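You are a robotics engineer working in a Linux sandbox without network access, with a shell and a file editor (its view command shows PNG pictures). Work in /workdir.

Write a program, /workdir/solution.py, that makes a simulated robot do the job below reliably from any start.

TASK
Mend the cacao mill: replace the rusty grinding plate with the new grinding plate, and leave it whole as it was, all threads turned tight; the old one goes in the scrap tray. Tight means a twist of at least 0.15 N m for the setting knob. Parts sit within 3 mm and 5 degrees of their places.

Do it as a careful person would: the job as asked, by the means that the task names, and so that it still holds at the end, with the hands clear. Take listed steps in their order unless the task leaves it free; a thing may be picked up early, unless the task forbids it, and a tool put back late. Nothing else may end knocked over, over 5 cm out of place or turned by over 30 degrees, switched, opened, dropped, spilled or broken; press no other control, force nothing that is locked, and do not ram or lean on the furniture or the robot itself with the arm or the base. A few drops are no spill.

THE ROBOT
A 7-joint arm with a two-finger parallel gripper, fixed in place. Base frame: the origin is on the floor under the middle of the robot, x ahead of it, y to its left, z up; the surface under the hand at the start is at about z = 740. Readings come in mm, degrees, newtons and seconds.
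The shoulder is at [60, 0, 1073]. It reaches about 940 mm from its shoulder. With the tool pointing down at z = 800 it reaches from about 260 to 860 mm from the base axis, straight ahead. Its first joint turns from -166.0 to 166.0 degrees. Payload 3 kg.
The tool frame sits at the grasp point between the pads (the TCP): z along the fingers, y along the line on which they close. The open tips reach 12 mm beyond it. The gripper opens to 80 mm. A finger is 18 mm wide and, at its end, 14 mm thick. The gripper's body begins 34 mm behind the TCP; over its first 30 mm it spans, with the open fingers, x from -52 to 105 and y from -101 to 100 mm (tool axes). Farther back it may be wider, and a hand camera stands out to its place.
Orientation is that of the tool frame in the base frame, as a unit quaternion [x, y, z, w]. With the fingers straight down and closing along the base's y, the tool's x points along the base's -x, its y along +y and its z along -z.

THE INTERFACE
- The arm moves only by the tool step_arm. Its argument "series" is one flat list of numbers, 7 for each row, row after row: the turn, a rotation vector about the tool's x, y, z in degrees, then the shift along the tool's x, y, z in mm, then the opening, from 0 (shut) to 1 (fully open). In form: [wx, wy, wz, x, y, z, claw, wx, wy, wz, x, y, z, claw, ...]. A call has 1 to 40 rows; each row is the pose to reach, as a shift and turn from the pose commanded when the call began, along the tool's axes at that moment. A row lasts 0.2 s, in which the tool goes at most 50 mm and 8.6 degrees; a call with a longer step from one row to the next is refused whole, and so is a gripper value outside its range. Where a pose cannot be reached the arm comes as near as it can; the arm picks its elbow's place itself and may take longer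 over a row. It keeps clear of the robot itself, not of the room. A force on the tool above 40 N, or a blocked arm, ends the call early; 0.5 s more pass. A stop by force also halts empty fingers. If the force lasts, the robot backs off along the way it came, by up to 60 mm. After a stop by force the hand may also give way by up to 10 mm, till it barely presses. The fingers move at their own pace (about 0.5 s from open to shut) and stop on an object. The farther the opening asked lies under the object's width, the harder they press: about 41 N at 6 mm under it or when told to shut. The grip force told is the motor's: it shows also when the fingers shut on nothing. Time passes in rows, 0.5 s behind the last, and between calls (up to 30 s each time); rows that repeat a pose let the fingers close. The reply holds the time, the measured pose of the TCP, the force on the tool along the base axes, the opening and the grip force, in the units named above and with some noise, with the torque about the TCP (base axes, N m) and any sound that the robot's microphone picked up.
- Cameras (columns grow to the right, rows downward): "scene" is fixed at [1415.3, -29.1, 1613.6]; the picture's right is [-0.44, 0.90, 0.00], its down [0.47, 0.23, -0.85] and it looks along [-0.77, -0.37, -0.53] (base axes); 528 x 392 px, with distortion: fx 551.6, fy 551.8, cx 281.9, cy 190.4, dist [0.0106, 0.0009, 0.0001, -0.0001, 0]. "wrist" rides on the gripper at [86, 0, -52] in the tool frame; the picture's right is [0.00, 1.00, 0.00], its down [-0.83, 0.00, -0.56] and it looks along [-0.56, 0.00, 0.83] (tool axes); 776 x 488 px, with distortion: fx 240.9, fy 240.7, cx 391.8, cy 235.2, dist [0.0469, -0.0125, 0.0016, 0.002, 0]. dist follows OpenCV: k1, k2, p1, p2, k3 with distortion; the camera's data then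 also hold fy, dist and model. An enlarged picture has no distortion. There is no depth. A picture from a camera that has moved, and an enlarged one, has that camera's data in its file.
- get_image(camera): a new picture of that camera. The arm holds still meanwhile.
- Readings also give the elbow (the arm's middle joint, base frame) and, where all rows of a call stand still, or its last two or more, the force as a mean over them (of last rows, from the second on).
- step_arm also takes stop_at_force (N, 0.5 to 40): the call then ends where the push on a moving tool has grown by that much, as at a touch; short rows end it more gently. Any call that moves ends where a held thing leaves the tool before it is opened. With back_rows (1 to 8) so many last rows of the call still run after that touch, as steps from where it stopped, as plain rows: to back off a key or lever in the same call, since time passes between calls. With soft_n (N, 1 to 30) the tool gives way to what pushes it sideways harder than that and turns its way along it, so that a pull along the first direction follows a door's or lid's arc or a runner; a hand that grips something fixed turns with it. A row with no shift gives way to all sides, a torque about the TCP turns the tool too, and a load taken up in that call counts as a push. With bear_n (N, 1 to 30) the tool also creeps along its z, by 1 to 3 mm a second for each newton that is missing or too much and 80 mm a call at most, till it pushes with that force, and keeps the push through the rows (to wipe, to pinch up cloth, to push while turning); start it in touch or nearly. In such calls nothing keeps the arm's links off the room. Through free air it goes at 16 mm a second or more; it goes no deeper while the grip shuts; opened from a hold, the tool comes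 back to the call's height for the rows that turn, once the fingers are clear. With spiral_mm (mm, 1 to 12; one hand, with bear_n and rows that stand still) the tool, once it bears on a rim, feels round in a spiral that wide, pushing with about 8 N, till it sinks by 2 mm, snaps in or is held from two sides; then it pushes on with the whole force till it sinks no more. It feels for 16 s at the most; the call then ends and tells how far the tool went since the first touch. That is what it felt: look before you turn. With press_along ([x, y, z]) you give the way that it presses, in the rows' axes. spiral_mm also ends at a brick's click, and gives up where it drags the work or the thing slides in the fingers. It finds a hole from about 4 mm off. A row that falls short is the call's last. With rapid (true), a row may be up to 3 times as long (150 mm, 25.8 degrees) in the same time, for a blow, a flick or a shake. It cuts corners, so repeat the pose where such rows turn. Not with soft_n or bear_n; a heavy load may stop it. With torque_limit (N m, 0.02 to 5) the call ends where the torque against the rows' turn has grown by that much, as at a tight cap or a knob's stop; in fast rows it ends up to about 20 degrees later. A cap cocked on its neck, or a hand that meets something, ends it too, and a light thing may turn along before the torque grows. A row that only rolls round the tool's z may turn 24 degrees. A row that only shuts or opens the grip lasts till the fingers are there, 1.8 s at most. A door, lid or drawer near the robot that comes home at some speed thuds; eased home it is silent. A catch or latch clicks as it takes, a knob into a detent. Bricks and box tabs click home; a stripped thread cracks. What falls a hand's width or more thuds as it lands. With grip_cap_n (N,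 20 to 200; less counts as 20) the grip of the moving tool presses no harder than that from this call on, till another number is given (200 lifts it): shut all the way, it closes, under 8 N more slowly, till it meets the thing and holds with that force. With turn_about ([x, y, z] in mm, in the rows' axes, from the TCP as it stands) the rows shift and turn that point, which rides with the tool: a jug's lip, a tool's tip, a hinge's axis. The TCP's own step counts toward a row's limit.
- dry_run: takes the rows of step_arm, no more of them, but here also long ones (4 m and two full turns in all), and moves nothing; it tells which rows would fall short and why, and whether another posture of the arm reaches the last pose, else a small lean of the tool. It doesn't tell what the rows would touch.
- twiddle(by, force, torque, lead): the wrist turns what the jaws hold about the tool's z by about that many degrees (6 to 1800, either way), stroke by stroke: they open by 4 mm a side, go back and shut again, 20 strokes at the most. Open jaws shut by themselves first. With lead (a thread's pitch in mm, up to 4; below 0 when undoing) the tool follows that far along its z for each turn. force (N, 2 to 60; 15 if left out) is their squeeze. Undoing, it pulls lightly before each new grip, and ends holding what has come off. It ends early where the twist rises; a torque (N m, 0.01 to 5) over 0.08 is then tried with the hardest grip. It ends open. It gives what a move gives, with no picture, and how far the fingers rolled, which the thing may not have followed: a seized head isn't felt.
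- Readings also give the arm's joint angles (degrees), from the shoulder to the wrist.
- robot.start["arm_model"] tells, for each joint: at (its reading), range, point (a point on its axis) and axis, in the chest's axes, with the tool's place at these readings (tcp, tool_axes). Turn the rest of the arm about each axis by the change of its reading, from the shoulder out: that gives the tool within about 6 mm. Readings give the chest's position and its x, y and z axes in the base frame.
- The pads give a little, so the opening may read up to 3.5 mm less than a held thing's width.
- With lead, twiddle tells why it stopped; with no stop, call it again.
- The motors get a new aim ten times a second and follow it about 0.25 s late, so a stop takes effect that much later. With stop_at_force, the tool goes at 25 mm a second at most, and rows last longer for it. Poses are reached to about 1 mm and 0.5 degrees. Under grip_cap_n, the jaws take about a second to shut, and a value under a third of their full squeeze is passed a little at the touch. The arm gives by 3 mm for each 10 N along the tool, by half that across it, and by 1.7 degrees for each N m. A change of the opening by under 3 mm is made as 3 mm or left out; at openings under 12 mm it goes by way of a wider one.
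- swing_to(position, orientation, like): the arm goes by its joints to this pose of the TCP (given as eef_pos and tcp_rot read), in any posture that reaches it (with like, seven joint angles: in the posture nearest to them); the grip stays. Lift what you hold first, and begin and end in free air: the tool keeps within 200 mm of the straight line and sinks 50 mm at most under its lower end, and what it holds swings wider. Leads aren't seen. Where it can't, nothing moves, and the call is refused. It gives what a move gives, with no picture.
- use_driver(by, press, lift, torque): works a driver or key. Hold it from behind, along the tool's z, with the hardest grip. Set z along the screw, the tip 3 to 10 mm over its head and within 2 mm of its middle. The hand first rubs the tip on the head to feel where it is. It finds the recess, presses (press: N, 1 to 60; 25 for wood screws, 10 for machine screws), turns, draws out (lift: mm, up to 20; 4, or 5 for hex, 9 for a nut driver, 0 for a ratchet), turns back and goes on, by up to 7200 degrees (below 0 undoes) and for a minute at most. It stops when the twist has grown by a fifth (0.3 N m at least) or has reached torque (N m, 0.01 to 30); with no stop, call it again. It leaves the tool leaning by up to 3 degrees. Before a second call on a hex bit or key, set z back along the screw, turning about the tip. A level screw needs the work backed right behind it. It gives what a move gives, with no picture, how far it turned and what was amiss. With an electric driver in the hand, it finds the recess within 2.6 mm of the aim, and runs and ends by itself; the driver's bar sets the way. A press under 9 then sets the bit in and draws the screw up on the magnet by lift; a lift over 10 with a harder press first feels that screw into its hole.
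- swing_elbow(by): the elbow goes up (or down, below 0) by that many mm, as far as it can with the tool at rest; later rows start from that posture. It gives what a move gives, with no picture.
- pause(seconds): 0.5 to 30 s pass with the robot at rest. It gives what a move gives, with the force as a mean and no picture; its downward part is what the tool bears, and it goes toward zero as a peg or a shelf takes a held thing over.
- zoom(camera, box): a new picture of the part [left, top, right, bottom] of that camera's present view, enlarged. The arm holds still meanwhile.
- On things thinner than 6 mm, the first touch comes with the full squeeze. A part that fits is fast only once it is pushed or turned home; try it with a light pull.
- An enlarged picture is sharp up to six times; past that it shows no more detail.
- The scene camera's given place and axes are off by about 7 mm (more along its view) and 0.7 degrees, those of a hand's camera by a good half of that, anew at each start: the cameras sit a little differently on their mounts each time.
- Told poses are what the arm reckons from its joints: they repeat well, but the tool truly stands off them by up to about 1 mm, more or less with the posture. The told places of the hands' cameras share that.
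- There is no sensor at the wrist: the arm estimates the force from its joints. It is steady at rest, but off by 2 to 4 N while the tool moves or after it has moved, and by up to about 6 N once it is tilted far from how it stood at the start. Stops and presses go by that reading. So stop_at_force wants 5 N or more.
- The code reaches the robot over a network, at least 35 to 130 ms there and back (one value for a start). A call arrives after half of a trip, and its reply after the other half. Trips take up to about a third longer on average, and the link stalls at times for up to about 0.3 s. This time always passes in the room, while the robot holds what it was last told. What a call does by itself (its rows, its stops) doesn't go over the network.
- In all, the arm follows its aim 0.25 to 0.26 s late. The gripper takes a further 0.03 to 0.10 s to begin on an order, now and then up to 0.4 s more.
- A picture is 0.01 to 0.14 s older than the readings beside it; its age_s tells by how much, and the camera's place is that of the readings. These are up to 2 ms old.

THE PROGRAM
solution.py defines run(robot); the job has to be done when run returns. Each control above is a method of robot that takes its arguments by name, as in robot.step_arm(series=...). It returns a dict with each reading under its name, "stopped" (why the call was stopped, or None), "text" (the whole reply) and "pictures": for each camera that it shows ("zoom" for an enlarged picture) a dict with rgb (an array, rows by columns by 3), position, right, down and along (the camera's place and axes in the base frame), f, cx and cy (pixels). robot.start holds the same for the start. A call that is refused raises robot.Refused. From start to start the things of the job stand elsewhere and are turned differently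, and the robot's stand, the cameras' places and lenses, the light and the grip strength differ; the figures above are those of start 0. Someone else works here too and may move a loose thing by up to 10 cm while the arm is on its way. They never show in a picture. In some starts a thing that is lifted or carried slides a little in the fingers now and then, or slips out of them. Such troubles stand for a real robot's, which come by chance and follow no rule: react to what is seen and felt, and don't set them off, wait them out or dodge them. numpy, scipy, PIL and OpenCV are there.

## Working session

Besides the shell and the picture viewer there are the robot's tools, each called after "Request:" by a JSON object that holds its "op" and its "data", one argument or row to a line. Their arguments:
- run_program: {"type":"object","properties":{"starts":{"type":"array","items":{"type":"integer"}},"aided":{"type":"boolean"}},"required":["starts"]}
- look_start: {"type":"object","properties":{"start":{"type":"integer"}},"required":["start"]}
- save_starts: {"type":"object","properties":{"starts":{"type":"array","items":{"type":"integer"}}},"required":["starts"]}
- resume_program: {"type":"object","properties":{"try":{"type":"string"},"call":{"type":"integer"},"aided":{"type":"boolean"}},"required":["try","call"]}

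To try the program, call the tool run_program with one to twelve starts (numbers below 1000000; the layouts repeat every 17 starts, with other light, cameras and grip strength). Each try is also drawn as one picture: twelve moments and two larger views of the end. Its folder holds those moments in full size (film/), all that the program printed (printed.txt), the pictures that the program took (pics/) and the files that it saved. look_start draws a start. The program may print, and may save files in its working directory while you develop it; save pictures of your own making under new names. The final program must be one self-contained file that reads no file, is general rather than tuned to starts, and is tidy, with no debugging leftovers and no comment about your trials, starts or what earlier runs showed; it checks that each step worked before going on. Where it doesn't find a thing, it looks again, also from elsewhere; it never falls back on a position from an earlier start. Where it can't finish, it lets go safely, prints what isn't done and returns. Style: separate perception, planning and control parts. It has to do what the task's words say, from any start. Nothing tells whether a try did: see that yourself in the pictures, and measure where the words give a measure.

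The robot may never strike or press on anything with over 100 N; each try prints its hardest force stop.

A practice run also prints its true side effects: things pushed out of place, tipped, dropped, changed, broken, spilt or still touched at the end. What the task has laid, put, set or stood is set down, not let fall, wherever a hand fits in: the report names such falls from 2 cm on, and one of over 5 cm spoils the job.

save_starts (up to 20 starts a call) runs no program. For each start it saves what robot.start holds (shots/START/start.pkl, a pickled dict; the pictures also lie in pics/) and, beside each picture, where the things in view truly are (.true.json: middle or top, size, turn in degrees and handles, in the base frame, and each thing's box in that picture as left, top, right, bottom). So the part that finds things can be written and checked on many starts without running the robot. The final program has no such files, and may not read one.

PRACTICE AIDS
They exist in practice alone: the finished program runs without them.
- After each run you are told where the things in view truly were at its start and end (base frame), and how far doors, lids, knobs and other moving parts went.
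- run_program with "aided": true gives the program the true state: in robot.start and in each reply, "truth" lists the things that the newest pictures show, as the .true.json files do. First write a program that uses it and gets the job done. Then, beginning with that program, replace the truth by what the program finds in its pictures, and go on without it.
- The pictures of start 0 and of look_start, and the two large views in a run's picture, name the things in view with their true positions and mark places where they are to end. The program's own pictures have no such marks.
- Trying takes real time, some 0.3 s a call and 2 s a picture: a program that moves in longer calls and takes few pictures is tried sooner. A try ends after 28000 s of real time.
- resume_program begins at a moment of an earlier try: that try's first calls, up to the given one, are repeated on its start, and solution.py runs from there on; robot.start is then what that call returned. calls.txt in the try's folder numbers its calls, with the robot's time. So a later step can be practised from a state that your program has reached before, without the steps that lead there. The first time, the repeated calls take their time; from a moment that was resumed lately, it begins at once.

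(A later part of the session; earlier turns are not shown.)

```bash
cd /workdir && cat dev/src/30_planning.py dev/src/40_control.py
```

```text
# =============================================================================================
# Planning
# =============================================================================================

class Kinematics:
    """The arm's joints, from the robot's own model, and balls that cover its links."""

    HAND_LENGTH = 260.0

    def __init__(self, start):
        model = start["arm_model"]
        origin, axes = np.array(start["chest position"]), np.array(start["chest axes"])
        self.at = np.array(model["at"], float)
        self.low, self.high = np.array(model["range"], float).T
        self.points = origin + np.array(model["point"]) @ axes
        self.axes = unit(np.array(model["axis"]) @ axes)
        self.tool = Pose(start["eef_pos"], Rotation.from_quat(start["tcp_rot"]).as_matrix())
        self.shoulder = self.points[0]
        elbow, wrist, flange = self.points[3], self.points[5], self.points[6]
        hinge, forearm, pitch, spin = self.axes[3:]
        balls = [(3, elbow + side * hinge, 62) for side in (-40, 40)]
        balls += [(4, wrist - back * forearm, 58) for back in (200, 260, 320)]
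        balls += [(4, wrist - back * forearm + side * pitch, 45)
                  for back in (0, 60, 120) for side in (-60, 0, 60)]
        balls += [(5, wrist, 55)] + [(5, flange - back * spin, 56) for back in (50, 100, 130)]
        self.ball_links = [link for link, _, _ in balls]
        self.ball_centres = np.array([centre for _, centre, _ in balls])
        self.ball_radii = np.array([radius for _, _, radius in balls], float)

    def motions(self, joints):
        """How each link has moved from the model's posture, for rows of joint angles."""
        R, p = np.tile(np.eye(3), (len(joints), 1, 1)), np.zeros((len(joints), 3))
        links = []
        for point, axis, change in zip(self.points, self.axes, np.radians(joints - self.at).T):
            step = Rotation.from_rotvec(change[:, None] * axis).as_matrix()
            p = p + np.einsum("nij,nj->ni", R, point - step @ point)
            R = R @ step
            links.append((R, p))
        return links

    def balls(self, joints):
        links = self.motions(joints)
        return np.stack([links[k][0] @ centre + links[k][1]
                         for k, centre in zip(self.ball_links, self.ball_centres)], axis=1)

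    def bearing(self, point):
        return azimuth(point - self.shoulder)

    def middle_yaw(self, point):
        """The tool's yaw at a point, with the last joint in the middle of its travel."""
        return self.bearing(point) - (self.low[6] + self.high[6]) / 2

    def wound_yaw(self, pose):
        """The tool's yaw, counted within the travel of the last joint."""
        middle = self.middle_yaw(pose.p)
        return middle + wrap(pose.hand_angles[0] - middle)

    def solve(self, poses):
        """Elbow-up joint angles for the poses, and whether each one is reached."""
        wrists = np.array([pose @ (0, 0, -self.HAND_LENGTH) for pose in poses])
        angles = np.array([pose.hand_angles for pose in poses])
        joints = np.tile([0.0, 25, 0, 100, 0, 55, 0], (len(poses), 1))
        joints[:, 0] = [self.bearing(pose.p) for pose in poses]
        joints[:, 6] = joints[:, 0] - [self.wound_yaw(pose) for pose in poses]
        rest = np.array([0, 0, 0.3, 0, 0.08, 0, 0])
        for share in np.clip(np.linspace(-0.2, 2.0, 26), 0, 1):
            axes = turn("ZYX", angles * [1, -share, share]) @ turn("y", 180)
            goal = wrists + self.HAND_LENGTH * axes[:, :, 2]
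            links = self.motions(joints)
            R, p = links[-1]
            tcp = R @ self.tool.p + p
            twist = Rotation.from_matrix(axes @ (R @ self.tool.R).transpose(0, 2, 1)).as_rotvec()
            error = np.hstack([(goal - tcp) / 300, twist])
            jacobian = np.zeros((len(poses), 6, 7))
            for k, (R, p) in enumerate(links):
                axis = R @ self.axes[k]
                jacobian[:, :3, k] = np.cross(axis, tcp - (R @ self.points[k] + p)) / 300
                jacobian[:, 3:, k] = axis
            across = jacobian.transpose(0, 2, 1)
            inverse = across @ np.linalg.inv(jacobian @ across + 1e-3 * np.eye(6))
            drift = -rest * np.radians(joints)
            error_left = error - np.einsum("nij,nj->ni", jacobian, drift)
            step = drift + np.einsum("nij,nj->ni", inverse, error_left)
            step /= np.maximum(1, np.abs(step).max(axis=1, keepdims=True) / 0.4)
            joints = np.clip(joints + np.degrees(step), self.low, self.high)
        return joints, np.linalg.norm(error, axis=1) < 0.012

    def strain(self, joints):
        """A cost for postures near a joint's end, a stretched elbow or a straight wrist."""
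        room = np.minimum(joints - self.low, self.high - joints).min(axis=1)
        cost = (np.maximum(0, 35 - room) / 15) ** 2
        cost += (np.maximum(0, 65 - joints[:, 3]) / 20) ** 2
        cost += (np.maximum(0, 28 - np.hypot(joints[:, 5], 0.25 * joints[:, 4])) / 10) ** 2
        cost += (joints[:, 2] / 50) ** 2 + (joints[:, 4] / 120) ** 2
        return np.where((room < 8) | (joints[:, 3] < 31), np.inf, cost)


# Balls (x, y, z, radius in the tool frame) that cover the gripper's body and its camera.
BODY_BALLS = np.array(
    [(0, y, z, r) for y in range(-84, 85, 21) for z, r in ((-54, 21), (-78, 25), (-102, 30))]
    + [(-43, y, z, 12) for y in (-14, 0, 14) for z in (-54, -74)]
    + [(92, 0, -66, 21), (58, 0, -83, 12)], float)


def hand_balls(opening):
    fingers = [(0, side * (opening / 2 + out), z, radius)
               for side in (-1, 1) for out, z, radius in ((5, 2, 12), (14, -20, 14))]
    return np.vstack([BODY_BALLS, fingers])


def clearance(centres, radii, obstacles):
    """The least gap between balls (rows of them, one row for a pose) and the obstacles."""
    gap = np.full(centres.shape[:-1], 1e3)
    for obstacle in obstacles:
        gap = np.minimum(gap, obstacle.distance(centres) - radii)
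    return gap.min(axis=-1)


class Planner:
    """Chooses grips, viewpoints, parking places and routes that are in reach and clear."""

    HAND_GAP, ARM_GAP, ROUTE_GAP = 3.0, 20.0, 22.0
    LEANS = (-45, 30)       # how far the hand may lean when it sets a part down

    def __init__(self, kinematics, bench):
        self.kinematics, self.bench = kinematics, bench

    def hand_gaps(self, poses, balls, obstacles):
        centres = np.array([pose @ balls[:, :3] for pose in poses])
        return clearance(centres, balls[:, 3], obstacles)

    def arm_gaps(self, joints):
        balls = self.kinematics.balls(joints)
        return clearance(balls, self.kinematics.ball_radii, [*self.bench.obstacles(), self.bench.table])

    def costs(self, options, opening=80.0, ignore=(), least_gap=HAND_GAP):
        """The cost of each option, a list of tool poses that all have to be taken."""
        poses = [pose for option in options for pose in option]
        joints, reached = self.kinematics.solve(poses)
        hand = self.hand_gaps(poses, hand_balls(opening), self.bench.obstacles(ignore))
        arm = self.arm_gaps(joints)
        cost = self.kinematics.strain(joints)
        cost += 20 / np.clip(hand, 1, 40) + (np.maximum(0, 45 - arm) / 12) ** 2
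        cost[~reached | (hand < least_gap) | (arm < self.ARM_GAP)] = np.inf
        ends = np.cumsum([len(option) for option in options])
        return np.array([part.max() for part in np.split(cost, ends[:-1])])

    @staticmethod
    def cheapest(costs, what):
        if not np.isfinite(costs).any():
            raise NoWay(f"no clear way to {what}")
        return int(np.argmin(costs))

    def effort(self, poses, others):
        """A small cost for turning the hand from each pose to its counterpart."""
        yaw = self.kinematics.wound_yaw
        return np.array([abs(yaw(a) - yaw(b)) / 180 for a, b in zip(poses, others)])

    def viewpoints(self, point, distance, count, now, used=(), leans=(-40, -20, 0, 15),
                   facing=None, loaded=False):
        """Tool poses that show `point` clear of the fingers and their load, each from another side."""
        sights = [(-14, 30), (-14, -30)] if loaded else [(-18, 0)] + [(-4, 0)] * (distance < 400)
        poses = []
        for yaw, lean, angles in itertools.product(range(0, 360, 15), leans, sights):
            R = Pose.hand((0, 0, 0), yaw, lean).R
            poses.append(Pose(point - R @ (CAMERA_AT + distance * turn("yx", angles) @ UP), R))
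        costs = self.costs([[pose] for pose in poses]) + 0.3 * self.effort(poses, [now] * len(poses))
        costs[self.hand_gaps(poses, hand_balls(80), self.bench.obstacles()) < 30 + 70 * loaded] = np.inf
        if facing is not None:
            costs += [abs(wrap(pose.hand_angles[0] - facing)) / 30 for pose in poses]
        chosen = []
        for _ in range(count):
            repeats = [sum(3 * math.exp(-(pose.angle_to(other) / 70) ** 2) for other in (*used, *chosen))
                       for pose in poses]
            chosen.append(poses[self.cheapest(costs + repeats, "look")])
        return sorted(chosen, key=self.kinematics.wound_yaw)

    def handling(self, part, places, hands, opening=None, least_gap=HAND_GAP):
        """The cost of each hand pose that takes up, or lets go of, the part at its place."""
        bench = self.bench
        ignore = bench.mill if bench.on_spindle(places[0]) else [RUNNER] * (part is HOPPER)
        options = [[hand, hand.raised(bench.headroom(part, place))] for place, hand in zip(places, hands)]
        return self.costs(options, opening or part.opening, [part, *ignore], least_gap)

    def grip(self, part, now, seats=()):
        """The best grip on an upright part, which also suits one of the seats; or None."""
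        at = self.bench.where[part]
        if at.tilt > 8 or part in self.bench.fallen:
            return None
        hands = [Pose.hand(at @ (0, 0, part.grip_height + (part is RUNNER) * 0.1 * abs(lean)), at.yaw + yaw, lean)
                 for yaw in part.grip_yaws for lean in part.leans]
        costs = self.handling(part, [at] * len(hands), hands) + 0.3 * self.effort(hands, [now] * len(hands))
        costs += [abs(hand.hand_angles[1] - part.leans[0]) / 15 for hand in hands]
        if part is CRANK:
            costs[1] += 1
        later = []
        for seat in seats:
            fitting = [seat @ at.inverse() @ hand for hand in hands]
            later.append(self.handling(part, [seat] * len(hands), fitting) + self.effort(hands, fitting))
        costs += np.min(later, axis=0) if later else 0
        limit = np.inf if self.bench.on_spindle(at) or part is not NEW_PLATE else 12
        return hands[int(costs.argmin())] if costs.min() < limit else None

    def any_grip(self, part, at):
        """A grip that serves to lay a fallen, tilted or awkwardly placed part down afresh."""
        places = [((0, 0, part.grip_height - 2 * (part in PLATES)), part.grip_yaws, 0)]
        places += [(handle, ANY_YAW, 2) for handle in part.handles]
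        floor, hands, costs = part.bottom(at), [], []
        for (point, yaws, cost), lean in itertools.product(places, range(-180, 180, 5)):
            for hand in (at @ Pose.hand(point, yaw, lean) for yaw in yaws):
                yaw, slant, roll = hand.hand_angles
                for shy in (0, 6) * int(abs(slant) < 62 and abs(roll) < 15):
                    grip = Pose.hand(hand @ (0, 0, -shy), yaw, slant)
                    tips = grip @ [(-9, 0, 12), (9, 0, 12)]
                    grip = grip.raised(max(0, floor + 1.5 - tips[:, 2].min()))
                    if self.body_height(grip) > floor + 5:
                        hands.append(grip)
                        costs.append(cost + shy + math.hypot(1, lean / 10) + abs(roll) / 3)
        if hands:
            costs += self.handling(part, [at] * len(hands), hands, part.opening - 10, least_gap=0)
        return hands[self.cheapest(costs, f"take the {part.name}")]

    @staticmethod
    def body_height(hand):
        """The height of the lowest point of the gripper's body and camera."""
        return ((hand @ BODY_BALLS[:, :3])[:, 2] - BODY_BALLS[:, 3]).min()

    def righting(self, at):
        """The grip on the toppled hopper, and the angle by which to swing it up."""
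        lying = Pose(at.p, turn("ZY", (azimuth(at.R[:, 2]), at.tilt)))
        options = [(lying @ Pose.hand((0, 0, 48), yaw, lean * way), at.tilt - left)
                   for yaw, way in ((0, 1), (180, -1)) for lean in range(30, 101, 10)
                   for left in (0, 10, 20, 30)]
        paths = [self.swing(at, *option, count=4) for option in options]
        costs = self.costs([[path[0].raised(Bench.HOVER), *path] for path in paths], ignore=(RUNNER,))
        costs += [((at.tilt - angle) / 12) ** 2 for _, angle in options]
        costs[[min(map(self.body_height, path)) < TOPPLED.bottom(at) + 8 for path in paths]] = np.inf
        return options[self.cheapest(costs, "stand the runner up")]

    @staticmethod
    def swing(at, grip, angle, count):
        """Hand poses that swing the toppled hopper up, about the rim of the runner's foot."""
        toward = azimuth(at.R[:, 2])
        foot = at.p + turn("ZY", (toward, at.tilt)) @ (28, 0, -3)
        return [Pose(foot + 10 * share * UP, tipped(toward, -angle * share)) @ grip.shifted(-foot)
                for share in np.linspace(0, 1, count)]

    def attitude(self, part, hold):
        """The most upright pose that the hand can give the held part on a level top at z = 0."""
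        lean = math.degrees(math.atan2(-hold.R[0, 2], -hold.R[2, 2]))
        pose = Pose(R=hold.R.T @ turn("y", lean - np.clip(lean, *self.LEANS)) @ hold.R)
        return pose.raised(-part.bottom(pose))

    def parking(self, part, now, hold, taken=()):
        """A free place on the board for the held part, out of the way of the work."""
        bench, at, attitude = self.bench, now @ hold, self.attitude(part, hold)
        yaw = now.hand_angles[0] - (attitude @ hold.inverse()).hand_angles[0]
        lying = attitude.tilt > 25      # it may then fall on its side again, and need another grip
        centres = grid(bench.where[STAND].p, 440, 40 if lying else 20)
        obstacles = bench.obstacles() + [Drum(55, 0, 20, pose=pose) for pose in (*taken, bench.where[TRAY])]
        busy = [TRAY, NEW_PLATE] + [STAND] * (part in (RUNNER, *PLATES))
        crowding = sum((np.maximum(0, (200 if part is RUNNER else 150)
                                   - np.linalg.norm(centres - bench.where[thing].p, axis=1)) / 40) ** 2
                       for thing in busy if thing in bench.where)
        reach = np.linalg.norm((centres - self.kinematics.shoulder)[:, :2], axis=1)
        feet, radii = np.array(part.footprint) * (1, 1, 0), np.array(part.footprint)[:, 2]
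        options = []
        widest = 180 if lying else 90 if part in (CRANK, *PLATES) or at.tilt > 8 else 0
        for spin in range(-widest, widest + 1, 45):
            points = centres[:, None] + feet @ turn("z", -yaw - spin)
            edge = (bench.margins(points).min(axis=-1) - radii).min(axis=1)
            gap = clearance(points + 5 * UP, radii, obstacles)
            costs = crowding + np.linalg.norm((centres - at.p)[:, :2], axis=1) / 150 + abs(spin) / 180
            costs += (np.maximum(0, 70 - gap) / 25) ** 2 + (np.maximum(0, 50 - edge) / 20) ** 2
            free = (edge > 15) & (gap > 20) & (reach > 330) & (reach < 830)
            options += [(cost, Pose.level(centre, yaw + spin) @ attitude)
                        for cost, centre in zip(costs[free], centres[free])]
        options = sorted(options, key=lambda option: option[0])[:400]
        if not options:
            raise Trouble(f"no free place for the {part.name}")
        costs, places = zip(*options)
        hands = [place @ hold.inverse() for place in places]
        costs = costs + self.handling(part, places, hands)
        if lying:
            lean = self.LEANS[int(hands[0].hand_angles[1] < 0)]
            again = [Pose.hand(hand.p, hand.hand_angles[0], lean) for hand in hands]
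            costs += np.minimum(self.handling(part, places, again), 30)
        return places[self.cheapest(costs, f"set the {part.name} down")]

    def tray_place(self, part, now, hold, opening):
        tray = self.bench.where[TRAY]
        places = [Pose.level(tray @ (x, y, TRAY_FLOOR), yaw) for yaw in range(0, 360, 10)
                  for x in (-16, 0, 16) for y in (-16, 0, 16)]
        hands = [place @ hold.inverse() for place in places]
        costs = self.handling(part, places, hands, opening) + self.effort(hands, [now] * len(hands))
        costs += [apart(place.p, tray.p) / 20 for place in places]
        return places[int(costs.argmin())] if np.isfinite(costs).any() else None

    def seat(self, part, now, hold):
        """The seat that the held part can best be brought to, or None."""
        seats = self.bench.seats(part)
        hands = [seat @ hold.inverse() for seat in seats]
        costs = self.handling(part, seats, hands) + self.effort(hands, [now] * len(hands))
        return seats[int(costs.argmin())] if np.isfinite(costs).any() else None

    def route(self, start, start_yaw, goal, balls):
        """Tool poses along the shortest clear way: up, across (round a corner if need be), down."""
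        first = np.r_[start.p, start_yaw, start.hand_angles[1:]]
        last = np.r_[goal.p, self.kinematics.wound_yaw(goal), goal.hand_angles[1:]]
        obstacles = self.bench.obstacles() + [self.bench.table]
        end_gaps = np.minimum(self.hand_gaps([start, goal], balls, obstacles) - 2, 10)
        least_bend = min(50, self.kinematics.solve([start, goal])[0][:, 3].min() - 3)

        @functools.cache
        def clear(a, b):
            steps = np.linspace(a, b, 2 + int(self.rows(np.subtract(b, a)) * 2))
            poses = [Pose.hand(step[:3], *step[3:]) for step in steps]
            wanted = self.ROUTE_GAP
            for end, gap in zip((first, last), end_gaps):
                away = np.hypot(*(steps - end)[:, :2].T) + np.abs(steps - end)[:, 3:].sum(axis=1)
                wanted = np.minimum(wanted, gap + 0.15 * away)
            if (self.hand_gaps(poses, balls, obstacles) < wanted).any():
                return False
            joints, reached = self.kinematics.solve(poses[::-2])
            smooth = np.abs(np.diff(joints, axis=0)).max(initial=0) < 30
            return (smooth and reached.all() and joints[:, 3].min() > least_bend
                    and self.arm_gaps(joints).min() > self.ARM_GAP)

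        up = np.r_[UP, 0, 0, 0]
        middle = (first + last) / 2
        outward = np.r_[heading(self.kinematics.bearing(middle[:3])), 0, 0, 0]
        corners = [[]] + [[middle * [1, 1, 1, 1, lean, 1] + rise * up + out * outward]
                          for rise in (0, 60, 120, 200, 300) for out in (0, -70, -150, 70)
                          for lean in (1, 0)]
        lifts = (0, 20, 45, 80, 120, 170, 230)
        ways = [np.array([first, first + rise * up, *corner, last + fall * up, last])
                for corner in corners for rise in lifts for fall in lifts]
        ways.sort(key=lambda way: sum(map(self.rows, np.diff(way, axis=0))) + 4 * len(way))
        for way in ways:
            legs = [(tuple(a), tuple(b)) for a, b in zip(way, way[1:]) if (a != b).any()]
            if all(clear(a, b) for a, b in legs):
                return [pose for a, b in legs for pose in self.leg(np.array(a), np.array(b))]
        raise NoWay("no clear route")

    @staticmethod
    def rows(change):
        """How many rows a change of (x, y, z, yaw, lean, roll) takes at travelling speed."""
        return max(np.linalg.norm(change[:3]) / 28, np.abs(change[3:]).sum() / 7.5)

    def leg(self, first, last):
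        """Poses from one (x, y, z, yaw, lean, roll) to another, easing in and out."""
        count = math.ceil(self.rows(last - first)) + 2
        steps = np.minimum(np.minimum(np.arange(count) + 0.5, np.arange(count)[::-1] + 0.5), 2)
        shares = np.cumsum(steps) / steps.sum()
        return [Pose.hand(at[:3], *at[3:]) for at in first + shares[:, None] * (last - first)]


# =============================================================================================
# Control
# =============================================================================================

class Arm:
    """Moves the tool and works the fingers, and keeps the newest readings."""

    FULL_OPENING = 80.0
    TOUCH = 5.0

    def __init__(self, robot):
        self.robot = robot
        self.claw = 1.0
        self.held = self.hold = None    # the part in the fingers, and its pose in the tool frame
        self.read(robot.start)
        self.aim = self.pose

    def read(self, reply):
        self.pose = Pose(reply["eef_pos"], Rotation.from_quat(reply["tcp_rot"]).as_matrix())
        self.joints = np.array(reply["joint angles"], float)
        self.force = np.array(reply.get("mean force") or reply["ft_force"], float)
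        self.opening = reply["opening"]
        self.stopped = reply["stopped"]
        if self.held and self.opening < 0.6 * self.held.width:
            part, self.held, self.aim = self.held, None, self.pose
            raise Slipped(part, self.pose @ self.hold)

    def follow(self, poses, **options):
        """Runs through the poses, one for a row.  Tells whether the last one was reached."""
        poses = list(poses)
        while poses:
            back, series, count = self.aim.inverse(), [], 0
            for pose in poses[:40]:
                row = back @ pose
                twist = Rotation.from_matrix(row.R).as_rotvec(degrees=True)
                if np.linalg.norm(twist) > 120:
                    break
                series += [*twist, *row.p, self.claw]
                count += 1
            self.read(self.robot.step_arm(series=[float(v) for v in series], **options))
            self.aim, poses = poses[count - 1], poses[count:]
            if self.stopped or np.linalg.norm(self.aim.p - self.pose.p) > 8:
                self.aim = self.pose
                return False
            if np.linalg.norm(self.force) < 7 and not options:
                self.aim = self.between(self.aim, self.pose, 0.3)
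        return True

    @staticmethod
    def between(a, b, share):
        twist = Rotation.from_matrix(a.R.T @ b.R).as_rotvec()
        return Pose(a.p + share * (b.p - a.p), a.R @ Rotation.from_rotvec(share * twist).as_matrix())

    def line(self, goal, step=12.0, **options):
        """A straight move, `step` mm for a row."""
        count = max(1, math.ceil(np.linalg.norm(goal.p - self.aim.p) / step),
                    math.ceil(self.aim.angle_to(goal) / 5))
        poses = [self.between(self.aim, goal, (k + 1) / count) for k in range(count)]
        return self.follow(poses + [goal], **options)

    def settle(self, goal, within=0.45):
        """Trims the aim till the measured pose is at the goal."""
        self.line(goal)
        for _ in range(4):
            if np.linalg.norm(goal.p - self.pose.p) < within and goal.angle_to(self.pose) < 0.3:
                break
            self.line(goal)

    def feel(self, goal, step=2.0, force=TOUCH):
        """Moves toward the goal till something is in the way.  Tells whether it got there."""
        for _ in range(8):
            before = self.pose.p
            if self.line(goal, step, stop_at_force=force):
                return True
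            if np.linalg.norm(self.pose.p - before) < 1.0:
                break
        return False

    def spiral(self, width, force=8.0):
        """Presses straight down and feels round for a hole."""
        along = [float(v) for v in self.aim.R.T @ -UP]
        self.follow([self.aim] * 10, bear_n=force, spiral_mm=width, press_along=along)
        self.aim = self.pose

    def roll(self, by):
        """Turns the upright hand about its own axis, anticlockwise as seen from above."""
        count = math.ceil(abs(by) / 20) + 1
        poses = [self.aim.nudged((0, 0, 0, 0, 0, -by * (k + 1) / count)) for k in range(count)]
        self.follow(poses + poses[-1:])

    def jaws(self, opening):
        """Opens the fingers that wide, which lets go of what they held."""
        self.held = None
        self.claw = float(np.clip(opening / self.FULL_OPENING, 0, 1))
        self.follow([self.aim] * 4)

    def shut(self):
        self.claw = 0.0
        self.follow([self.aim] * 4)

    def twiddle(self, **options):
        """Turns what is between the fingers, stroke by stroke.  Tells why it ended early."""
        reply = self.robot.twiddle(**options)
        self.read(reply)
        self.aim = self.pose
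        self.claw = 0.0 if reply["finger_force"] > 5 else self.opening / self.FULL_OPENING
        return self.stopped or ""
```

```bash
cd /workdir && cat dev/src/50_task.py
```

```text
# =============================================================================================
# The job
# =============================================================================================

class Job:
    """Takes the mill apart and puts it together again, checking each step."""

    TRIES = 8
    KNOB_TORQUE = 0.3
    TRAY_OPENING = 66.0
    DRAG = 1.0      # how far the tightening knob takes the crank round with it

    def __init__(self, robot):
        self.robot, self.bench, self.arm = robot, Bench(), Arm(robot)
        self.kinematics = Kinematics(robot.start)
        self.planner = Planner(self.kinematics, self.bench)
        self.eyes = Eyes(robot, self.arm, self.bench)
        self.lost = None
        self.swings = itertools.cycle((None, 0, 45, -90, 135, -180))
        self.steps = [
            ("find the mill, the tray and the new plate", self.survey),
            ("unscrew the setting knob", lambda: self.take_off(KNOB)),
            ("take off the crank", lambda: self.take_off(CRANK)),
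            ("take off the runner and hopper", lambda: self.take_off(RUNNER)),
            ("put the rusty plate in the scrap tray", self.scrap),
            ("fit the new plate", lambda: self.put_on(NEW_PLATE)),
            ("fit the runner and hopper", self.fit_runner),
            ("fit the crank", lambda: self.put_on(CRANK)),
            ("screw the setting knob tight", self.screw_on),
            ("see that the rusty plate is still in the tray", self.review),
        ]

    def mend(self):
        while self.steps:
            self.persist(self.steps[0][1])
            print("Done:", self.steps.pop(0)[0])

    def persist(self, step):
        """Takes a step up again, from what is then seen, after a slip or another setback."""
        for _ in range(self.TRIES):
            try:
                self.recover()
                return step()
            except Trouble as trouble:
                print("Setback:", trouble)
                if isinstance(trouble, Slipped):
                    self.lose(trouble.part, trouble.pose)
                elif not self.arm.held:
                    self.lost = self.lost or next(iter(self.bench.fallen), None)
                self.back_off()
        raise Trouble("too many setbacks")

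    def lose(self, part, pose):
        """Notes that a part has left the fingers at a pose, and has to be looked for."""
        self.bench.note(part, self.bench.rests(part, Pose.level(pose.p, pose.yaw))[0])
        self.bench.fallen.add(part)
        self.lost = part

    def recover(self):
        """Looks for the part that has been lost from sight, if there is one."""
        if self.lost:
            self.find(self.lost)
            self.lost = None

    def give_up(self):
        """Sets down what is held and takes the hand clear."""
        for action in (self.park, self.let_go):
            with contextlib.suppress(Trouble, self.robot.Refused):
                if self.arm.held:
                    action()
        with contextlib.suppress(Trouble, self.robot.Refused):
            self.back_off()

    # --- The steps ---

    def survey(self):
        bench, eyes = self.bench, self.eyes
        eyes.mount = Pose()
        self.sight_mill()
        self.close_in()
        views = self.calibrate()
        self.overlook()
        views.append(eyes.wide())
        self.note_mill(views[-1], bench.where[STAND])
        bench.board = board_edges(views, bench.where[STAND])
        self.find(CRANK)
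        bench.crank_turn = bench.where[CRANK].yaw - bench.where[STAND].yaw
        bench.note(RUNNER, bench.seats(RUNNER)[0])
        bench.crank_turn += self.DRAG
        self.find(TRAY)
        self.find(NEW_PLATE)

    def take_off(self, part):
        self.fetch(part)
        self.park()

    def scrap(self):
        arm, bench = self.arm, self.bench
        if self.is_scrapped():
            return
        self.fetch(OLD_PLATE)
        for _ in range(4):
            tray = bench.where[TRAY]
            place = self.planner.tray_place(OLD_PLATE, arm.pose, arm.hold, self.TRAY_OPENING)
            if place is None:
                self.park()
                raise Trouble("the tray is out of reach with this grip")
            self.carry(place)
            self.keep_track(TRAY, slack=12)
            if apart(tray.p, bench.where[TRAY].p) < 8 and tray.angle_to(bench.where[TRAY]) < 8:
                self.set_down(place.shifted(bench.where[TRAY].p - tray.p), self.TRAY_OPENING)
                break
        if not self.is_scrapped():
            raise Trouble("the rusty plate does not lie in the tray")

    def is_scrapped(self):
        at = self.bench.where.get(OLD_PLATE)
        return at is not None and self.bench.in_tray(at) and at.tilt < 8

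    def put_on(self, part):
        bench = self.bench
        if part not in bench.where or not bench.is_seated(part):
            self.fetch(part, bench.seats(part))
            self.release(self.insert(part))
        if not bench.is_seated(part):
            raise Trouble(f"the {part.name} does not sit in its place")

    def fit_runner(self):
        """Puts the runner on, and sees to it that the hopper sits straight on it."""
        arm, bench = self.arm, self.bench
        for attempt in range(8):
            if arm.held:
                self.put_on(RUNNER)
            elif RUNNER in bench.fallen or bench.where[RUNNER].tilt > 8:
                self.take_off(RUNNER)
            hopper, runner = self.sight_hopper(), bench.where[RUNNER]
            leeway = 2.5 if attempt or bench.on_spindle(runner) else 1.5
            if hopper.tilt < 4 and apart(hopper.p, runner.p) < leeway:
                if bench.is_seated(RUNNER):
                    return
                self.put_on(RUNNER)
            elif bench.on_spindle(runner):
                self.take_off(RUNNER)
            else:
                self.straighten(hopper)
        raise Trouble("the hopper sits askew")

    def screw_on(self):
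        arm, bench = self.arm, self.bench
        self.fetch(KNOB, bench.seats(KNOB))
        at = self.insert(KNOB)
        arm.jaws(KNOB.opening)
        bench.note(KNOB, at)
        tight = self.turn_knob(1, torque=self.KNOB_TORQUE)
        self.release(bench.where[KNOB])
        if not (tight and bench.is_seated(KNOB)):
            raise Trouble("the setting knob did not screw home")

    def review(self):
        if not self.arm.held:
            self.overlook()
            self.keep_track(TRAY, slack=12)
            self.keep_track(OLD_PLATE)
        self.scrap()
        self.overlook()

    # --- Looking ---

    def sight_mill(self):
        """Finds the mill roughly: with the fixed camera, or else with the hand looking about."""
        centres = grid(self.bench.level * UP, 1000, 12)
        for swing in itertools.islice(self.swings, 6):
            if swing:
                ahead = np.clip(self.kinematics.bearing(self.arm.pose.p) + swing, -140, 140)
                self.travel(Pose.hand(520 * heading(ahead) + (self.bench.level + 430) * UP, ahead, -20))
            view = self.eyes.scene() if swing is None else self.eyes.wide()
            mill = spot_mill(view, centres)
            if mill:
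                return self.note_mill(view, mill)
        raise Trouble("the mill is not in sight")

    def close_in(self):
        """Looks at the mill from side after side, till it and the leaflet are made out."""
        bench, eyes = self.bench, self.eyes
        used, seen = [], False
        while len(used) < 5 and not (seen and LEAFLET in bench.where):
            used.append(self.overlook(used))
            view = eyes.wide()
            mill = spot_mill(view, grid(bench.where[STAND].p, 200, 6), least=0.25)
            if mill:
                self.note_mill(view, mill)
                eyes.cast = view.cast
                seen = eyes.confirm(STAND, slack=12)
        if not seen:
            raise Trouble("the mill is not where it seemed to be")

    def note_mill(self, view, mill):
        """Notes the mill with all its parts, and the leaflet beside it, as one picture shows them."""
        bench = self.bench
        view.cast = colour_cast(view, mill)
        bench.note(STAND, mill)
        crank, _ = best(spot(view, CRANK.marks, grid(mill.p + CRANK.seat * UP, 10, 5), range(0, 360, 5)))
        bench.crank_turn = crank.yaw - mill.yaw if crank else 0.0
        bench.where.pop(RUNNER, None)
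        for part in (OLD_PLATE, RUNNER, CRANK, KNOB):
            bench.note(part, bench.seats(part)[0])
        leaflet = spot_leaflet(view, mill, bench.where.get(LEAFLET))
        if leaflet:
            bench.note(LEAFLET, leaflet)

    def overlook(self, used=()):
        """Goes to where the whole board is in sight, and gives that pose."""
        leaflet = self.bench.where.get(LEAFLET)
        pose, = self.planner.viewpoints(self.bench.where[STAND].p, 430, 1, self.arm.pose, used,
                                        leans=(-20, -10, 0), facing=leaflet and leaflet.yaw - 90)
        self.travel(pose)
        return pose

    def calibrate(self):
        """Finds how the hand's camera truly sits.  Gives the wide views taken on the way."""
        bench, eyes = self.bench, self.eyes
        close, wide = [], []
        for pose in self.planner.viewpoints(bench.where[STAND].p, 270, 4, self.arm.pose):
            self.travel(pose)
            wide.append(eyes.wide())
            close.append(eyes.close(STAND, bench.where[STAND], 10))
        mount, stand, support = calibrate(close, bench.where[STAND], bench.obstacles(ignore=(STAND,)))
        if support < 0.5:
            raise Trouble("the views of the mill's stand don't agree")
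        eyes.mount, bench.level = mount, stand.p[2]
        bench.note(STAND, stand)
        for view in wide:
            view.camera = view.camera @ mount
        return wide

    def keep_track(self, thing, **options):
        if not self.eyes.confirm(thing, **options):
            self.find(thing)

    def sight_hopper(self):
        """The hopper's pose, from a close look at it and the runner."""
        arm, bench, used = self.arm, self.bench, []
        for attempt in range(3):
            if attempt or apart(arm.pose.p, bench.where[RUNNER].p) > 30:
                rim = bench.where[RUNNER] @ (0, 0, HOPPER.grip_height)
                used += self.planner.viewpoints(rim, 170, 1, arm.pose, used)
                self.travel(used[-1])
            self.keep_track(RUNNER)
            hopper = self.eyes.hopper(bench.where[RUNNER])
            if hopper:
                return hopper
        raise Trouble("the hopper is not on the runner")

    def find(self, thing):
        """Looks for a thing where it was last, then all over the board: from here and elsewhere."""
        bench = self.bench
        everywhere = (bench.where[STAND].p, 560)
        looks = [(*everywhere, None)]
        if thing in bench.where:
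            near = (np.r_[bench.where[thing].p[:2], bench.level], 230 if thing in bench.fallen else 170)
            looks = [(*near, None), (*near, 260), (*near, 260)]
        used, loaded = [self.arm.pose], self.arm.held is not None
        for centre, radius, distance in looks + [(*everywhere, 430)] * 4:
            if distance:
                with contextlib.suppress(NoWay):
                    used += self.planner.viewpoints(centre, distance + 50 * loaded, 1, self.arm.pose,
                                                    used, loaded=loaded)
                    self.travel(used[-1])
            if self.eyes.search(thing, centre, radius):
                return
        raise Trouble(f"the {thing.name} is not to be found")

    # --- Moving about ---

    @property
    def hand_yaw(self):
        """The hand's yaw, counted along the last joint's travel."""
        about = self.kinematics.bearing(self.arm.pose.p) - self.arm.joints[6]
        return about + wrap(self.arm.aim.hand_angles[0] - about)

    def travel(self, goal):
        arm = self.arm
        balls = hand_balls(max(arm.opening, arm.claw * arm.FULL_OPENING))
        if arm.held:
            load = np.array(arm.held.balls, float)
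            balls = np.vstack([balls, np.c_[arm.hold @ load[:, :3], load[:, 3]]])
        if not arm.follow(self.planner.route(arm.aim, self.hand_yaw, goal, balls) + [goal]):
            raise Trouble(f"the arm did not get through ({arm.stopped or 'it fell short'})")

    def carry(self, place):
        """Brings the held part over a place."""
        self.travel((place @ self.arm.hold.inverse()).raised(self.bench.headroom(self.arm.held, place)))

    def back_off(self):
        """Takes the hand straight up, clear of the spindle and of what lies on the board."""
        arm, bench = self.arm, self.bench
        if not arm.held:
            arm.jaws(max(arm.opening, 66))
        lowest = (arm.pose @ arm.hold).p[2] if arm.held else arm.pose.p[2] - 15
        near_mill = STAND in bench.where and apart(arm.pose.p, bench.where[STAND].p) < 70
        rise = bench.level + (SPINDLE_TOP + 25 if near_mill else 60) - lowest
        with contextlib.suppress(Slipped):
            arm.line(arm.aim.raised(max(rise, 0)), 8)

    # --- Handling the parts ---

    def fetch(self, part, seats=()):
        """Gets a part into the fingers; with `seats`, in a grip that lets it go onto one."""
        arm, bench = self.arm, self.bench
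        for _ in range(10):
            if arm.held:
                return
            if bench.is_toppled(part):
                self.stand_up()
                continue
            at_mill = seats or bench.on_spindle(bench.where[part])
            grip = self.planner.grip(part, arm.pose, seats) if at_mill else None
            if grip:
                there = self.approach(part, grip, part.opening)
            else:
                there = self.approach(part, self.planner.any_grip(part, bench.where[part]), part.opening - 10)
            if there:
                self.lift(part)
                if seats and not grip:
                    self.park()
        raise Trouble(f"the {part.name} could not be taken")

    def approach(self, part, grip, opening):
        """Brings the open fingers round a part.  Tells whether it was where it was thought to be."""
        arm, bench = self.arm, self.bench
        above = grip.raised(bench.headroom(part, bench.where[part]))
        arm.claw = opening / arm.FULL_OPENING
        self.travel(above)
        for first_look in (True,) if part in bench.fallen else (True, False):
            before = bench.where[part]
            seen = self.eyes.confirm(part, any_turn=first_look)
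            now = bench.where[part]
            motion = now @ before.inverse()
            if not seen or np.linalg.norm(motion @ grip.p - grip.p) > 5 or now.angle_to(before) > 8:
                arm.line(above)
                if not seen and bench.on_spindle(before):
                    self.keep_track(STAND)
                if not seen:
                    self.find(part)
                return False
            yaw, lean, _ = grip.hand_angles
            grip = Pose.hand(motion @ grip.p, yaw + motion.yaw, lean)
            if first_look:
                arm.line(grip.raised(25))
                if not arm.feel(grip, 3) and arm.pose.p[2] > grip.p[2] + 3:
                    raise Trouble(f"something keeps the fingers from the {part.name}")
            arm.settle(grip)
        return True

    def lift(self, part):
        """Shuts the fingers on a part, unscrews it if need be, and raises it clear."""
        arm, bench = self.arm, self.bench
        at = bench.where[part]
        hold = arm.aim.inverse() @ at
        if part is KNOB and bench.on_spindle(at):
            if not self.turn_knob(-1):
                raise Trouble("the setting knob does not come off")
            at = arm.pose @ hold
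        arm.shut()
        if not 0.7 * part.width < arm.opening < part.width + 4.5:
            self.lost = part
            raise Trouble(f"the fingers did not get hold of the {part.name}")
        arm.held, arm.hold = part, hold
        del bench.where[part]
        bench.fallen.discard(part)
        arm.line(arm.aim.raised(bench.headroom(part, at)), 7)
        self.check_hold()

    def check_hold(self):
        """Looks how the part sits in the fingers.  Tells whether that could be seen."""
        hold = self.eyes.held_part()
        self.arm.hold = hold or self.arm.hold
        return hold is not None

    def turn_knob(self, way, **options):
        """Screws the knob on (1) or off (-1), a turn at a time, centring on it before each."""
        arm, bench = self.arm, self.bench
        yaw = self.kinematics.middle_yaw(bench.where[KNOB].p) + 85 * way
        for _ in range(14):
            arm.jaws(KNOB.opening)
            arm.line(Pose.hand(bench.where[KNOB] @ (0, 0, KNOB.grip_height), self.hand_yaw))
            arm.roll(yaw - self.hand_yaw)
            if not self.eyes.confirm(KNOB):
                self.lost = KNOB
                raise Trouble("the setting knob is out of sight")
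            arm.settle(Pose.hand(bench.where[KNOB] @ (0, 0, KNOB.grip_height), yaw))
            before = arm.pose.p[2]
            why = arm.twiddle(by=360 * way, lead=THREAD_PITCH * way, force=30, **options)
            bench.note(KNOB, bench.where[KNOB].raised(arm.pose.p[2] - before))
            if ("torque asked" if way > 0 else "come off") in why:
                return True
        return False

    def stand_up(self):
        """Swings the toppled runner back onto its foot, by its hopper."""
        arm, bench = self.arm, self.bench
        grip, angle = self.planner.righting(bench.where[RUNNER])
        if self.approach(RUNNER, grip, arm.FULL_OPENING):
            arm.jaws(HOPPER.width - 4)
            arm.follow(self.planner.swing(bench.where[RUNNER], arm.aim, angle, 36), stop_at_force=20)
            arm.feel(arm.aim.raised(-20))
            arm.jaws(arm.FULL_OPENING)
            self.lose(RUNNER, arm.pose)
            arm.line(arm.aim.raised(Bench.HOVER))
            self.recover()

    def straighten(self, hopper):
        """Lifts the hopper off the collar of the parked runner and lowers it onto it squarely."""
        arm, runner = self.arm, self.bench.where[RUNNER]
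        grip = self.planner.any_grip(HOPPER, hopper)
        arm.claw = 1.0
        self.travel(grip.raised(Bench.HOVER))
        if not arm.feel(grip, 3):
            raise Trouble("something keeps the fingers from the hopper")
        arm.jaws(HOPPER.width - 4)
        arm.line(arm.aim.raised(10), 3)
        hopper = self.eyes.hopper(runner.raised(10)) or hopper.raised(10)
        home = Pose.level(runner.p, hopper.yaw) @ hopper.inverse() @ arm.pose
        arm.settle(home.raised(10))
        arm.feel(home.raised(-3))
        arm.jaws(arm.FULL_OPENING)
        arm.line(arm.aim.raised(Bench.HOVER))

    def park(self):
        """Stands the held part on a free spot of the board."""
        arm, taken = self.arm, []
        for _ in range(4):
            taken.append(self.planner.parking(arm.held, arm.pose, arm.hold, taken))
            self.carry(taken[-1])
            if self.eyes.is_bare(arm.held, taken[-1]):
                return self.set_down(taken[-1])
        raise Trouble(f"no free place for the {arm.held.name}")

    def set_down(self, place, opening=None):
        """Lowers the held part till it touches, and lets go."""
        arm = self.arm
        doubt = 6 if self.check_hold() and place.tilt < 1 else 30
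        hand = place @ arm.hold.inverse()
        arm.line(hand.raised(doubt + 4))
        if arm.feel(hand.raised(-16)) or arm.pose.p[2] - hand.p[2] > doubt:
            raise Trouble(f"the {arm.held.name} did not touch down where it should")
        self.release(place, opening)

    def let_go(self):
        """Lowers the held part onto whatever is under it."""
        self.arm.feel(self.arm.aim.raised(self.bench.level - 20 - self.arm.pose.p[2]), 4)
        self.arm.jaws(self.arm.held.opening)

    def release(self, place, opening=None):
        """Lets go of the part that stands at `place`, rises, and looks at it."""
        arm, bench = self.arm, self.bench
        part = arm.held or KNOB
        arm.jaws(opening or part.opening - 4)
        bench.note(part, place)
        arm.line(arm.aim.raised(bench.headroom(part, place)))
        self.lost = part
        if place.tilt > 1:
            self.lose(part, place)
        elif self.eyes.confirm(part, any_turn=True):
            self.lost = None
        self.recover()

    def insert(self, part):
        """Threads the held part onto the spindle, down to its seat.  Gives its pose there."""
        arm, bench = self.arm, self.bench
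        stop, leeway = (KNOB_THREAD, 4.5) if part is KNOB else (0, 2)
        for twist in (0, 0, 4, -4):
            seat = self.aim_at_spindle(part).nudged((0, 0, stop, 0, 0, twist))
            hand = seat @ arm.hold.inverse()
            arm.settle(hand.raised(bench.level + SPINDLE_TOP + 3 - seat.p[2]))
            arm.feel(hand.raised(-5), 2.5)
            for _ in range(3):
                if arm.pose.p[2] - hand.p[2] > leeway:
                    arm.spiral(3)
            if arm.pose.p[2] - hand.p[2] <= leeway:
                return seat
            self.back_off()
        self.park()
        raise Trouble(f"the {part.name} does not go onto its seat")

    def aim_at_spindle(self, part):
        """Brings the held part over the spindle and looks at both.  Gives the seat to go for."""
        arm, bench = self.arm, self.bench
        seat, stand = self.planner.seat(part, arm.pose, arm.hold), bench.where[STAND]
        for attempt in range(4):
            if seat is None:
                break
            self.carry(seat)
            if attempt == 0:
                self.keep_track(STAND)
            if apart(stand.p, bench.where[STAND].p) < 1.0 and stand.angle_to(bench.where[STAND]) < 1.0:
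                bench.note(STAND, stand)
            if not self.check_hold():
                break
            seat = self.planner.seat(part, arm.pose, arm.hold)
            hand = seat and seat @ arm.hold.inverse()
            if hand and apart(hand.p, arm.pose.p) < 8 and hand.angle_to(arm.pose) < 6:
                return seat
        self.park()
        raise Trouble(f"the {part.name} needs a new grip")


def run(robot):
    job = Job(robot)
    try:
        job.mend()
    except (Trouble, robot.Refused) as trouble:
        print("Stopped:", trouble)
        job.give_up()
        print("Not done:", "; ".join(name for name, _ in job.steps))
```

```bash
cd /workdir && cat dev/inject.py; cat dev/hook.py; cat dev/build.sh dev/last.sh; ls runs | tail -30; python dev/brief.py 052 | tail -15
```

```text
"""dev build with a logged state and test drops:  inject.py "dict(run=..., entry=..., steps=(a,b), lost=..., drops=[(name, skip, radius)])" """
import sys,os,pickle,glob,base64,numpy as np
os.system('sh /workdir/dev/build.sh dev'); c=eval(sys.argv[1])
if 'run' in c:
    d=glob.glob(f"/workdir/runs/{c['run']}*")[0]; L=pickle.load(open(d+'/log.pkl','rb')); e=L[c['entry']]
    st=pickle.load(open(f"/workdir/shots/{d.split('start')[-1]}/start.pkl",'rb')); w=dict(st['pictures']['wrist']); w.pop('rgb'); st['pictures']={'wrist':w}; st.pop('truth',0)
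    f=next(x for x in L if x['board'] is not None and x['held'] is None and 'new plate' in x['where'])['where']
    yaw=lambda R:np.degrees(np.arctan2(R[1,0],R[0,0]))
    c.update(entry={k:v for k,v in e.items() if k not in('pic','truth')},start=st,crank_turn=yaw(f['crank'][1])-yaw(f["mill's stand"][1])+0.7)
open('/workdir/solution.py','a').write("import base64\nINJECT.update(pickle.loads(base64.b64decode(%r)))\n"%base64.b64encode(pickle.dumps(c)))


# ---- development hook: logs only ----
import pickle, time, traceback, sys
np.set_printoptions(suppress=True, precision=1, linewidth=200)
TN = {KNOB: 'setting knob', CRANK: 'mill crank', RUNNER: 'mill runner', OLD_PLATE: 'rusty grinding plate', NEW_PLATE: 'grinding plate', TRAY: 'scrap tray', STAND: 'cacao mill stand'}
TN[HOPPER] = 'copper hopper'
TC = {HOPPER: (0, 0, 36), KNOB: (0, 0, 12), CRANK: (39.5, 0, 23), RUNNER: (0, 0, 37.5), OLD_PLATE: (0, 0, 8), NEW_PLATE: (0, 0, 8), TRAY: (0, 0, 10), STAND: (0, 0, 78)}
_T = {}; _t = [0]; _LOG = []; _sup = [0]; _job = []; _F = open('trace.txt', 'w')
def _p(*a): print('%6.1f' % _t[0], *a, file=_F, flush=True)
def _err(th, P):
    t = _T.get(TN.get(th))
    if P is None: return 'NONE' + (' true %s yaw %s tilt %s' % (t['centre'], t['yaw'], t['tilt']) if t else '')
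    if not t: return '%s yaw %.0f tilt %.0f' % (P.p, P.yaw, P.tilt)
    return 'err %s yaw %.1f tilt %.0f/%.0f' % (P @ TC[th] - t['centre'], wrap(P.yaw - t['yaw'], th.symmetry or 1e-9), P.tilt, t['tilt'])
def _wrap(cls, name, after=None, before=None):
    f = getattr(cls, name)
    def g(s, *a, **k):
        if before: before(s, *a, **k)
        r = f(s, *a, **k)
        if after: after(s, r, *a, **k)
        return r
    setattr(cls, name, g)
def _read(s, rep):
    _t[0] = rep['t']
    for t in rep.get('truth', []): _T[t['name']] = t
    extra = [l for l in rep.get('text', '').split('\n') if any(w in l for w in ('sound', 'heard', 'leant', 'blocked', 'thud', 'crack'))]
    if (rep['stopped'] and 'as much as was asked' not in rep['stopped'] and 'it sank' not in rep['stopped'] and 'come off' not in rep['stopped'] and 'torque asked' not in rep['stopped']) or extra: _p('   !!', rep['stopped'], extra, rep['eef_pos'], rep['ft_force'], rep['joint angles'])
_wrap(Arm, 'read', before=_read)
def _view(s, r, picture, **k):
    pic = dict(picture); pic['rgb'] = cv2.imencode('.png', pic['rgb'][:, :, ::-1])[1]
    _LOG.append(dict(tag='t%.0f' % _t[0], pic=pic, truth=dict(_T), p=s.arm.pose.p, R=s.arm.pose.R, opening=s.arm.opening, mount=(s.mount.p, s.mount.R), cast=s.cast,
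                     where={t.name: (P.p, P.R) for t, P in s.bench.where.items()}, held=s.arm.held and (s.arm.held.name, s.arm.hold.p, s.arm.hold.R), board=s.bench.board, level=s.bench.level))
_wrap(Eyes, 'view', _view)
_wrap(Fit, '__init__', lambda s, r, *a, **k: _sup.append(s.support))
def _s(): m = max(_sup); _sup[:] = [0]; return 'sup %.2f #%d' % (m, len(_LOG) - 1)
_wrap(Eyes, 'measure', lambda s, r, th, *a, **k: _p('  measure', th.name, _err(th, r), _s()), lambda *a, **k: _s())
_wrap(Eyes, 'measure_fallen', lambda s, r, th, *a, **k: _p('  fallen', k, th.name, _err(th, r), _s()), lambda *a, **k: _s())
_wrap(Eyes, 'held_part', lambda s, r: _p('  held', s.arm.held.name, _err(s.arm.held, r and s.arm.pose @ r), r and ('slid', r @ (0, 0, 15) - s.arm.hold @ (0, 0, 15), round(r.angle_to(s.arm.hold), 1)), _s()), lambda *a, **k: _s())
_wrap(Eyes, 'is_bare', lambda s, r, *a: r or _p('  NOT BARE', _s()))
_wrap(Arm, 'twiddle', lambda s, r, **k: _p('  twiddle', k['by'], r, s.pose.p, s.force, s.joints.round()))
_wrap(Arm, 'spiral', lambda s, r, *a: _p('  spiral', s.pose.p, s.stopped))
_wrap(Arm, 'shut', lambda s, r: _p('  shut', s.opening, s.force))
_wrap(Arm, 'feel', lambda s, r, g, *a: _p('  feel', r, s.pose.p - g.p, s.force))
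_wrap(Job, 'travel', lambda s, r, g: _p('  at', s.arm.pose.p, s.arm.pose.hand_angles.round(), 'q', s.arm.joints.round(), 'gap %d' % s.planner.arm_gaps(s.arm.joints[None])[0]))
_wrap(Job, 'calibrate', lambda s, r: _p('calibrated', s.eyes.mount.p, Rotation.from_matrix(s.eyes.mount.R).as_rotvec(degrees=True), _err(STAND, s.bench.where[STAND]), s.bench.level, _sup[-1]))
_wrap(Job, 'note_mill', lambda s, r, v, m: _p('mill', m.p, round(m.yaw), 'crank', round(s.bench.crank_turn), 'leaflet', LEAFLET in s.bench.where and (s.bench.where[LEAFLET].p, round(s.bench.where[LEAFLET].yaw)), np.array(v.cast) * 100))
for _n in ('find', 'fetch', 'insert', 'park', 'back_off'): _wrap(Job, _n, before=lambda s, *a, _n=_n, **k: _p(_n.upper(), getattr(a[0], 'name', '') if a else ''))
_wrap(Trouble, '__init__', lambda s, r, *a: _p('TROUBLE', a))
INJECT = {}
_BY = {t.name: t for t in (*TN, LEAFLET)}
_follow = Arm.follow
def _dropping(s, poses, **o):
    """lets the held part fall on the way, as a test of the recovery"""
    drops = INJECT.get('drops', []); caller = sys._getframe(1).f_code.co_name; poses = list(poses)
    if drops and s.held and s.held.name == drops[0][0] and caller == 'travel':
        name, skip, radius = drops[0]; axis = _job[0].bench.where[STAND].p
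        d = [apart((P @ s.hold).p, axis) for P in poses]
        hit = [k for k in range(len(d)) if (d[k] >= radius if d[0] < d[-1] else d[k] <= radius)]
        if skip: drops[0] = (name, skip - 1, radius)
        elif hit:
            drops.pop(0); part, hold = s.held, s.hold; k = hit[0]
            if k: _follow(s, poses[:k])
            goal = poses[k]
            if k and abs(d[k] - d[k - 1]) > 1: goal = s.between(poses[k - 1], poses[k], (radius - d[k - 1]) / (d[k] - d[k - 1]))
            _follow(s, [goal] * 2); s.held = None; s.claw = min(1, part.opening / 80); _follow(s, [goal] * 5)
            _p('DROPPED', name, (s.pose @ hold).p - axis); s.claw = 0; _follow(s, [s.aim] * 3)
            raise Slipped(part, s.pose @ hold)
    return _follow(s, poses, **o)
Arm.follow = _dropping
_init = Job.__init__
def _restore(s, robot):
    now = robot.start; e = INJECT.get('entry')
    if e: robot.start = dict(INJECT['start']); robot.start['pictures'] = {'wrist': dict(INJECT['start']['pictures']['wrist'], rgb=np.zeros((488, 776, 3), np.uint8))}
    _init(s, robot); _job.append(s)
    if e:
        if 'eef_pos' not in now: now = robot.pause(seconds=0.5)
        s.arm.read(now); s.arm.aim = s.arm.pose; s.arm.claw = 0 if e['held'] else s.arm.opening / 80
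        b = s.bench; b.where = {_BY[n]: Pose(*P) for n, P in e['where'].items()}; b.board, b.level, b.crank_turn = e['board'], e['level'], INJECT['crank_turn']
        s.eyes.mount, s.eyes.cast = Pose(*e['mount']), e['cast']
        if e['held']: s.arm.held, s.arm.hold = _BY[e['held'][0]], Pose(*e['held'][1:])
        s.lost = _BY.get(INJECT.get('lost')); s.steps = [s.steps[k] for k in INJECT['steps']]
Job.__init__ = _restore
_run = run
def run(robot):
    class R:
        Refused = robot.Refused; start = robot.start
        def __getattr__(s, n):
            def f(**k):
                r = getattr(robot, n)(**k)
                for t in r.get('truth', []): _T[t['name']] = t
                return r
            return f
    try: _run(R())
    except Exception: traceback.print_exc(file=sys.stdout)
    _p('END', time.process_time()); pickle.dump(_LOG, open('log.pkl', 'wb'))
def _collect(s):
    """drops the held part at a random spot beside the spindle and takes pictures of it"""
    import os
    r = np.random.default_rng(int.from_bytes(os.urandom(4), 'little')); arm = s.arm; part = arm.held
    rad = r.uniform(*INJECT['collect']); arm.line(arm.aim.shifted(rad * heading(r.uniform(0, 360))), 20); arm.jaws(part.opening); s.robot.pause(seconds=2)
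    arm.line(arm.aim.raised(60), 20); s.eyes.wide(); s.eyes.scene(); used = []
    for k in range(3):
        c = np.array(_T[TN[part]]['centre'], float); c[2] = min(c[2], 790)
        used += s.planner.viewpoints(np.r_[c[:2], 752], 260, 1, arm.pose, used); s.travel(used[-1]); s.eyes.wide()
        c = np.array(_T[TN[part]]['centre'], float); s.eyes.close(part, Pose(np.r_[c[:2], 752]), 25, True)
    print('radius', round(rad), [(n, (np.array(_T[n]['centre']) - s.bench.where[STAND].p).round(), _T[n]['tilt']) for n in [TN[part]] + [TN[HOPPER]] * (part is RUNNER)])
_mend = Job.mend
Job.mend = lambda s: _collect(s) if 'collect' in INJECT else _mend(s)
cd /workdir; cat dev/src/*.py > solution.py; [ "$1" = dev ] && cat dev/hook.py >> solution.py; python -c "import solution" ; rm -f trace.txt; wc -l solution.py
cd /workdir; d=$(ls -d runs/* | tail -1); echo $d; grep -v 'measure.*NONE\|twiddle' $d/trace.txt | cut -c1-170 | head -${1:-70}
034_start115
035_start115
036_start115
037_start115
038_start115
039_start115
040_start115
041_start115
042_start115
043_start115
044_start115
045_start115
046_start115
047_start115
048_start115
049_start115
050_start115
051_start115
052_start213
052_start218
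052_start400
052_start401
052_start402
052_start403
052_start404
052_start405
052_start406
052_start407
052_start408
052_start409
 512.2    !! stopped in row 8: the held thing left the tool [] [761.1, 235.2, 815.2] [-3.2, -0.5, -1.6] [30.0, 60.9, -3.9, 64.6, -40.4, 70.0, -58.9]
 512.2 TROUBLE ('the new plate slipped out of the fingers',)
 512.2 BACK_OFF
 515.1 FIND new plate
 525.5   fallen {} new plate err [-1.  -0.6  0.7] yaw 0.5 tilt 0/0 sup 0.76 #58
 619.0   held runner err [ 0.6 -0.4  0.2] yaw 0.5 tilt 0/0 ('slid', array([-0.1,  0. ,  3.4]), 0.0) sup 0.72 #75
 627.2   feel False [ 0.   0.5 98.9] [-1.4  0.7 -2.6]
 636.7   spiral [783.1  94.4 909.2] None
 654.7   spiral [782.7  95.1 895. ] None
 665.7   measure crank NONE true [816.0, -142.0, 775.0] yaw 85.0 tilt 0 sup 0.14 #79
 670.5 FIND crank
 715.4   spiral [782.7  96.2 890.7] sank
 747.9   feel False [-0.  -0.2 12.7] [-0.2  0.8 -0.6]
 751.2   spiral [782.6  95.  921.9] sank
  min gap 54 twiddles 14 min sup mill' 0.65 crank 0.62 scrap 0.62 new p 0.71 setti 0.62 runne 0.55 rusty 0.8 hoppe 0.86
```

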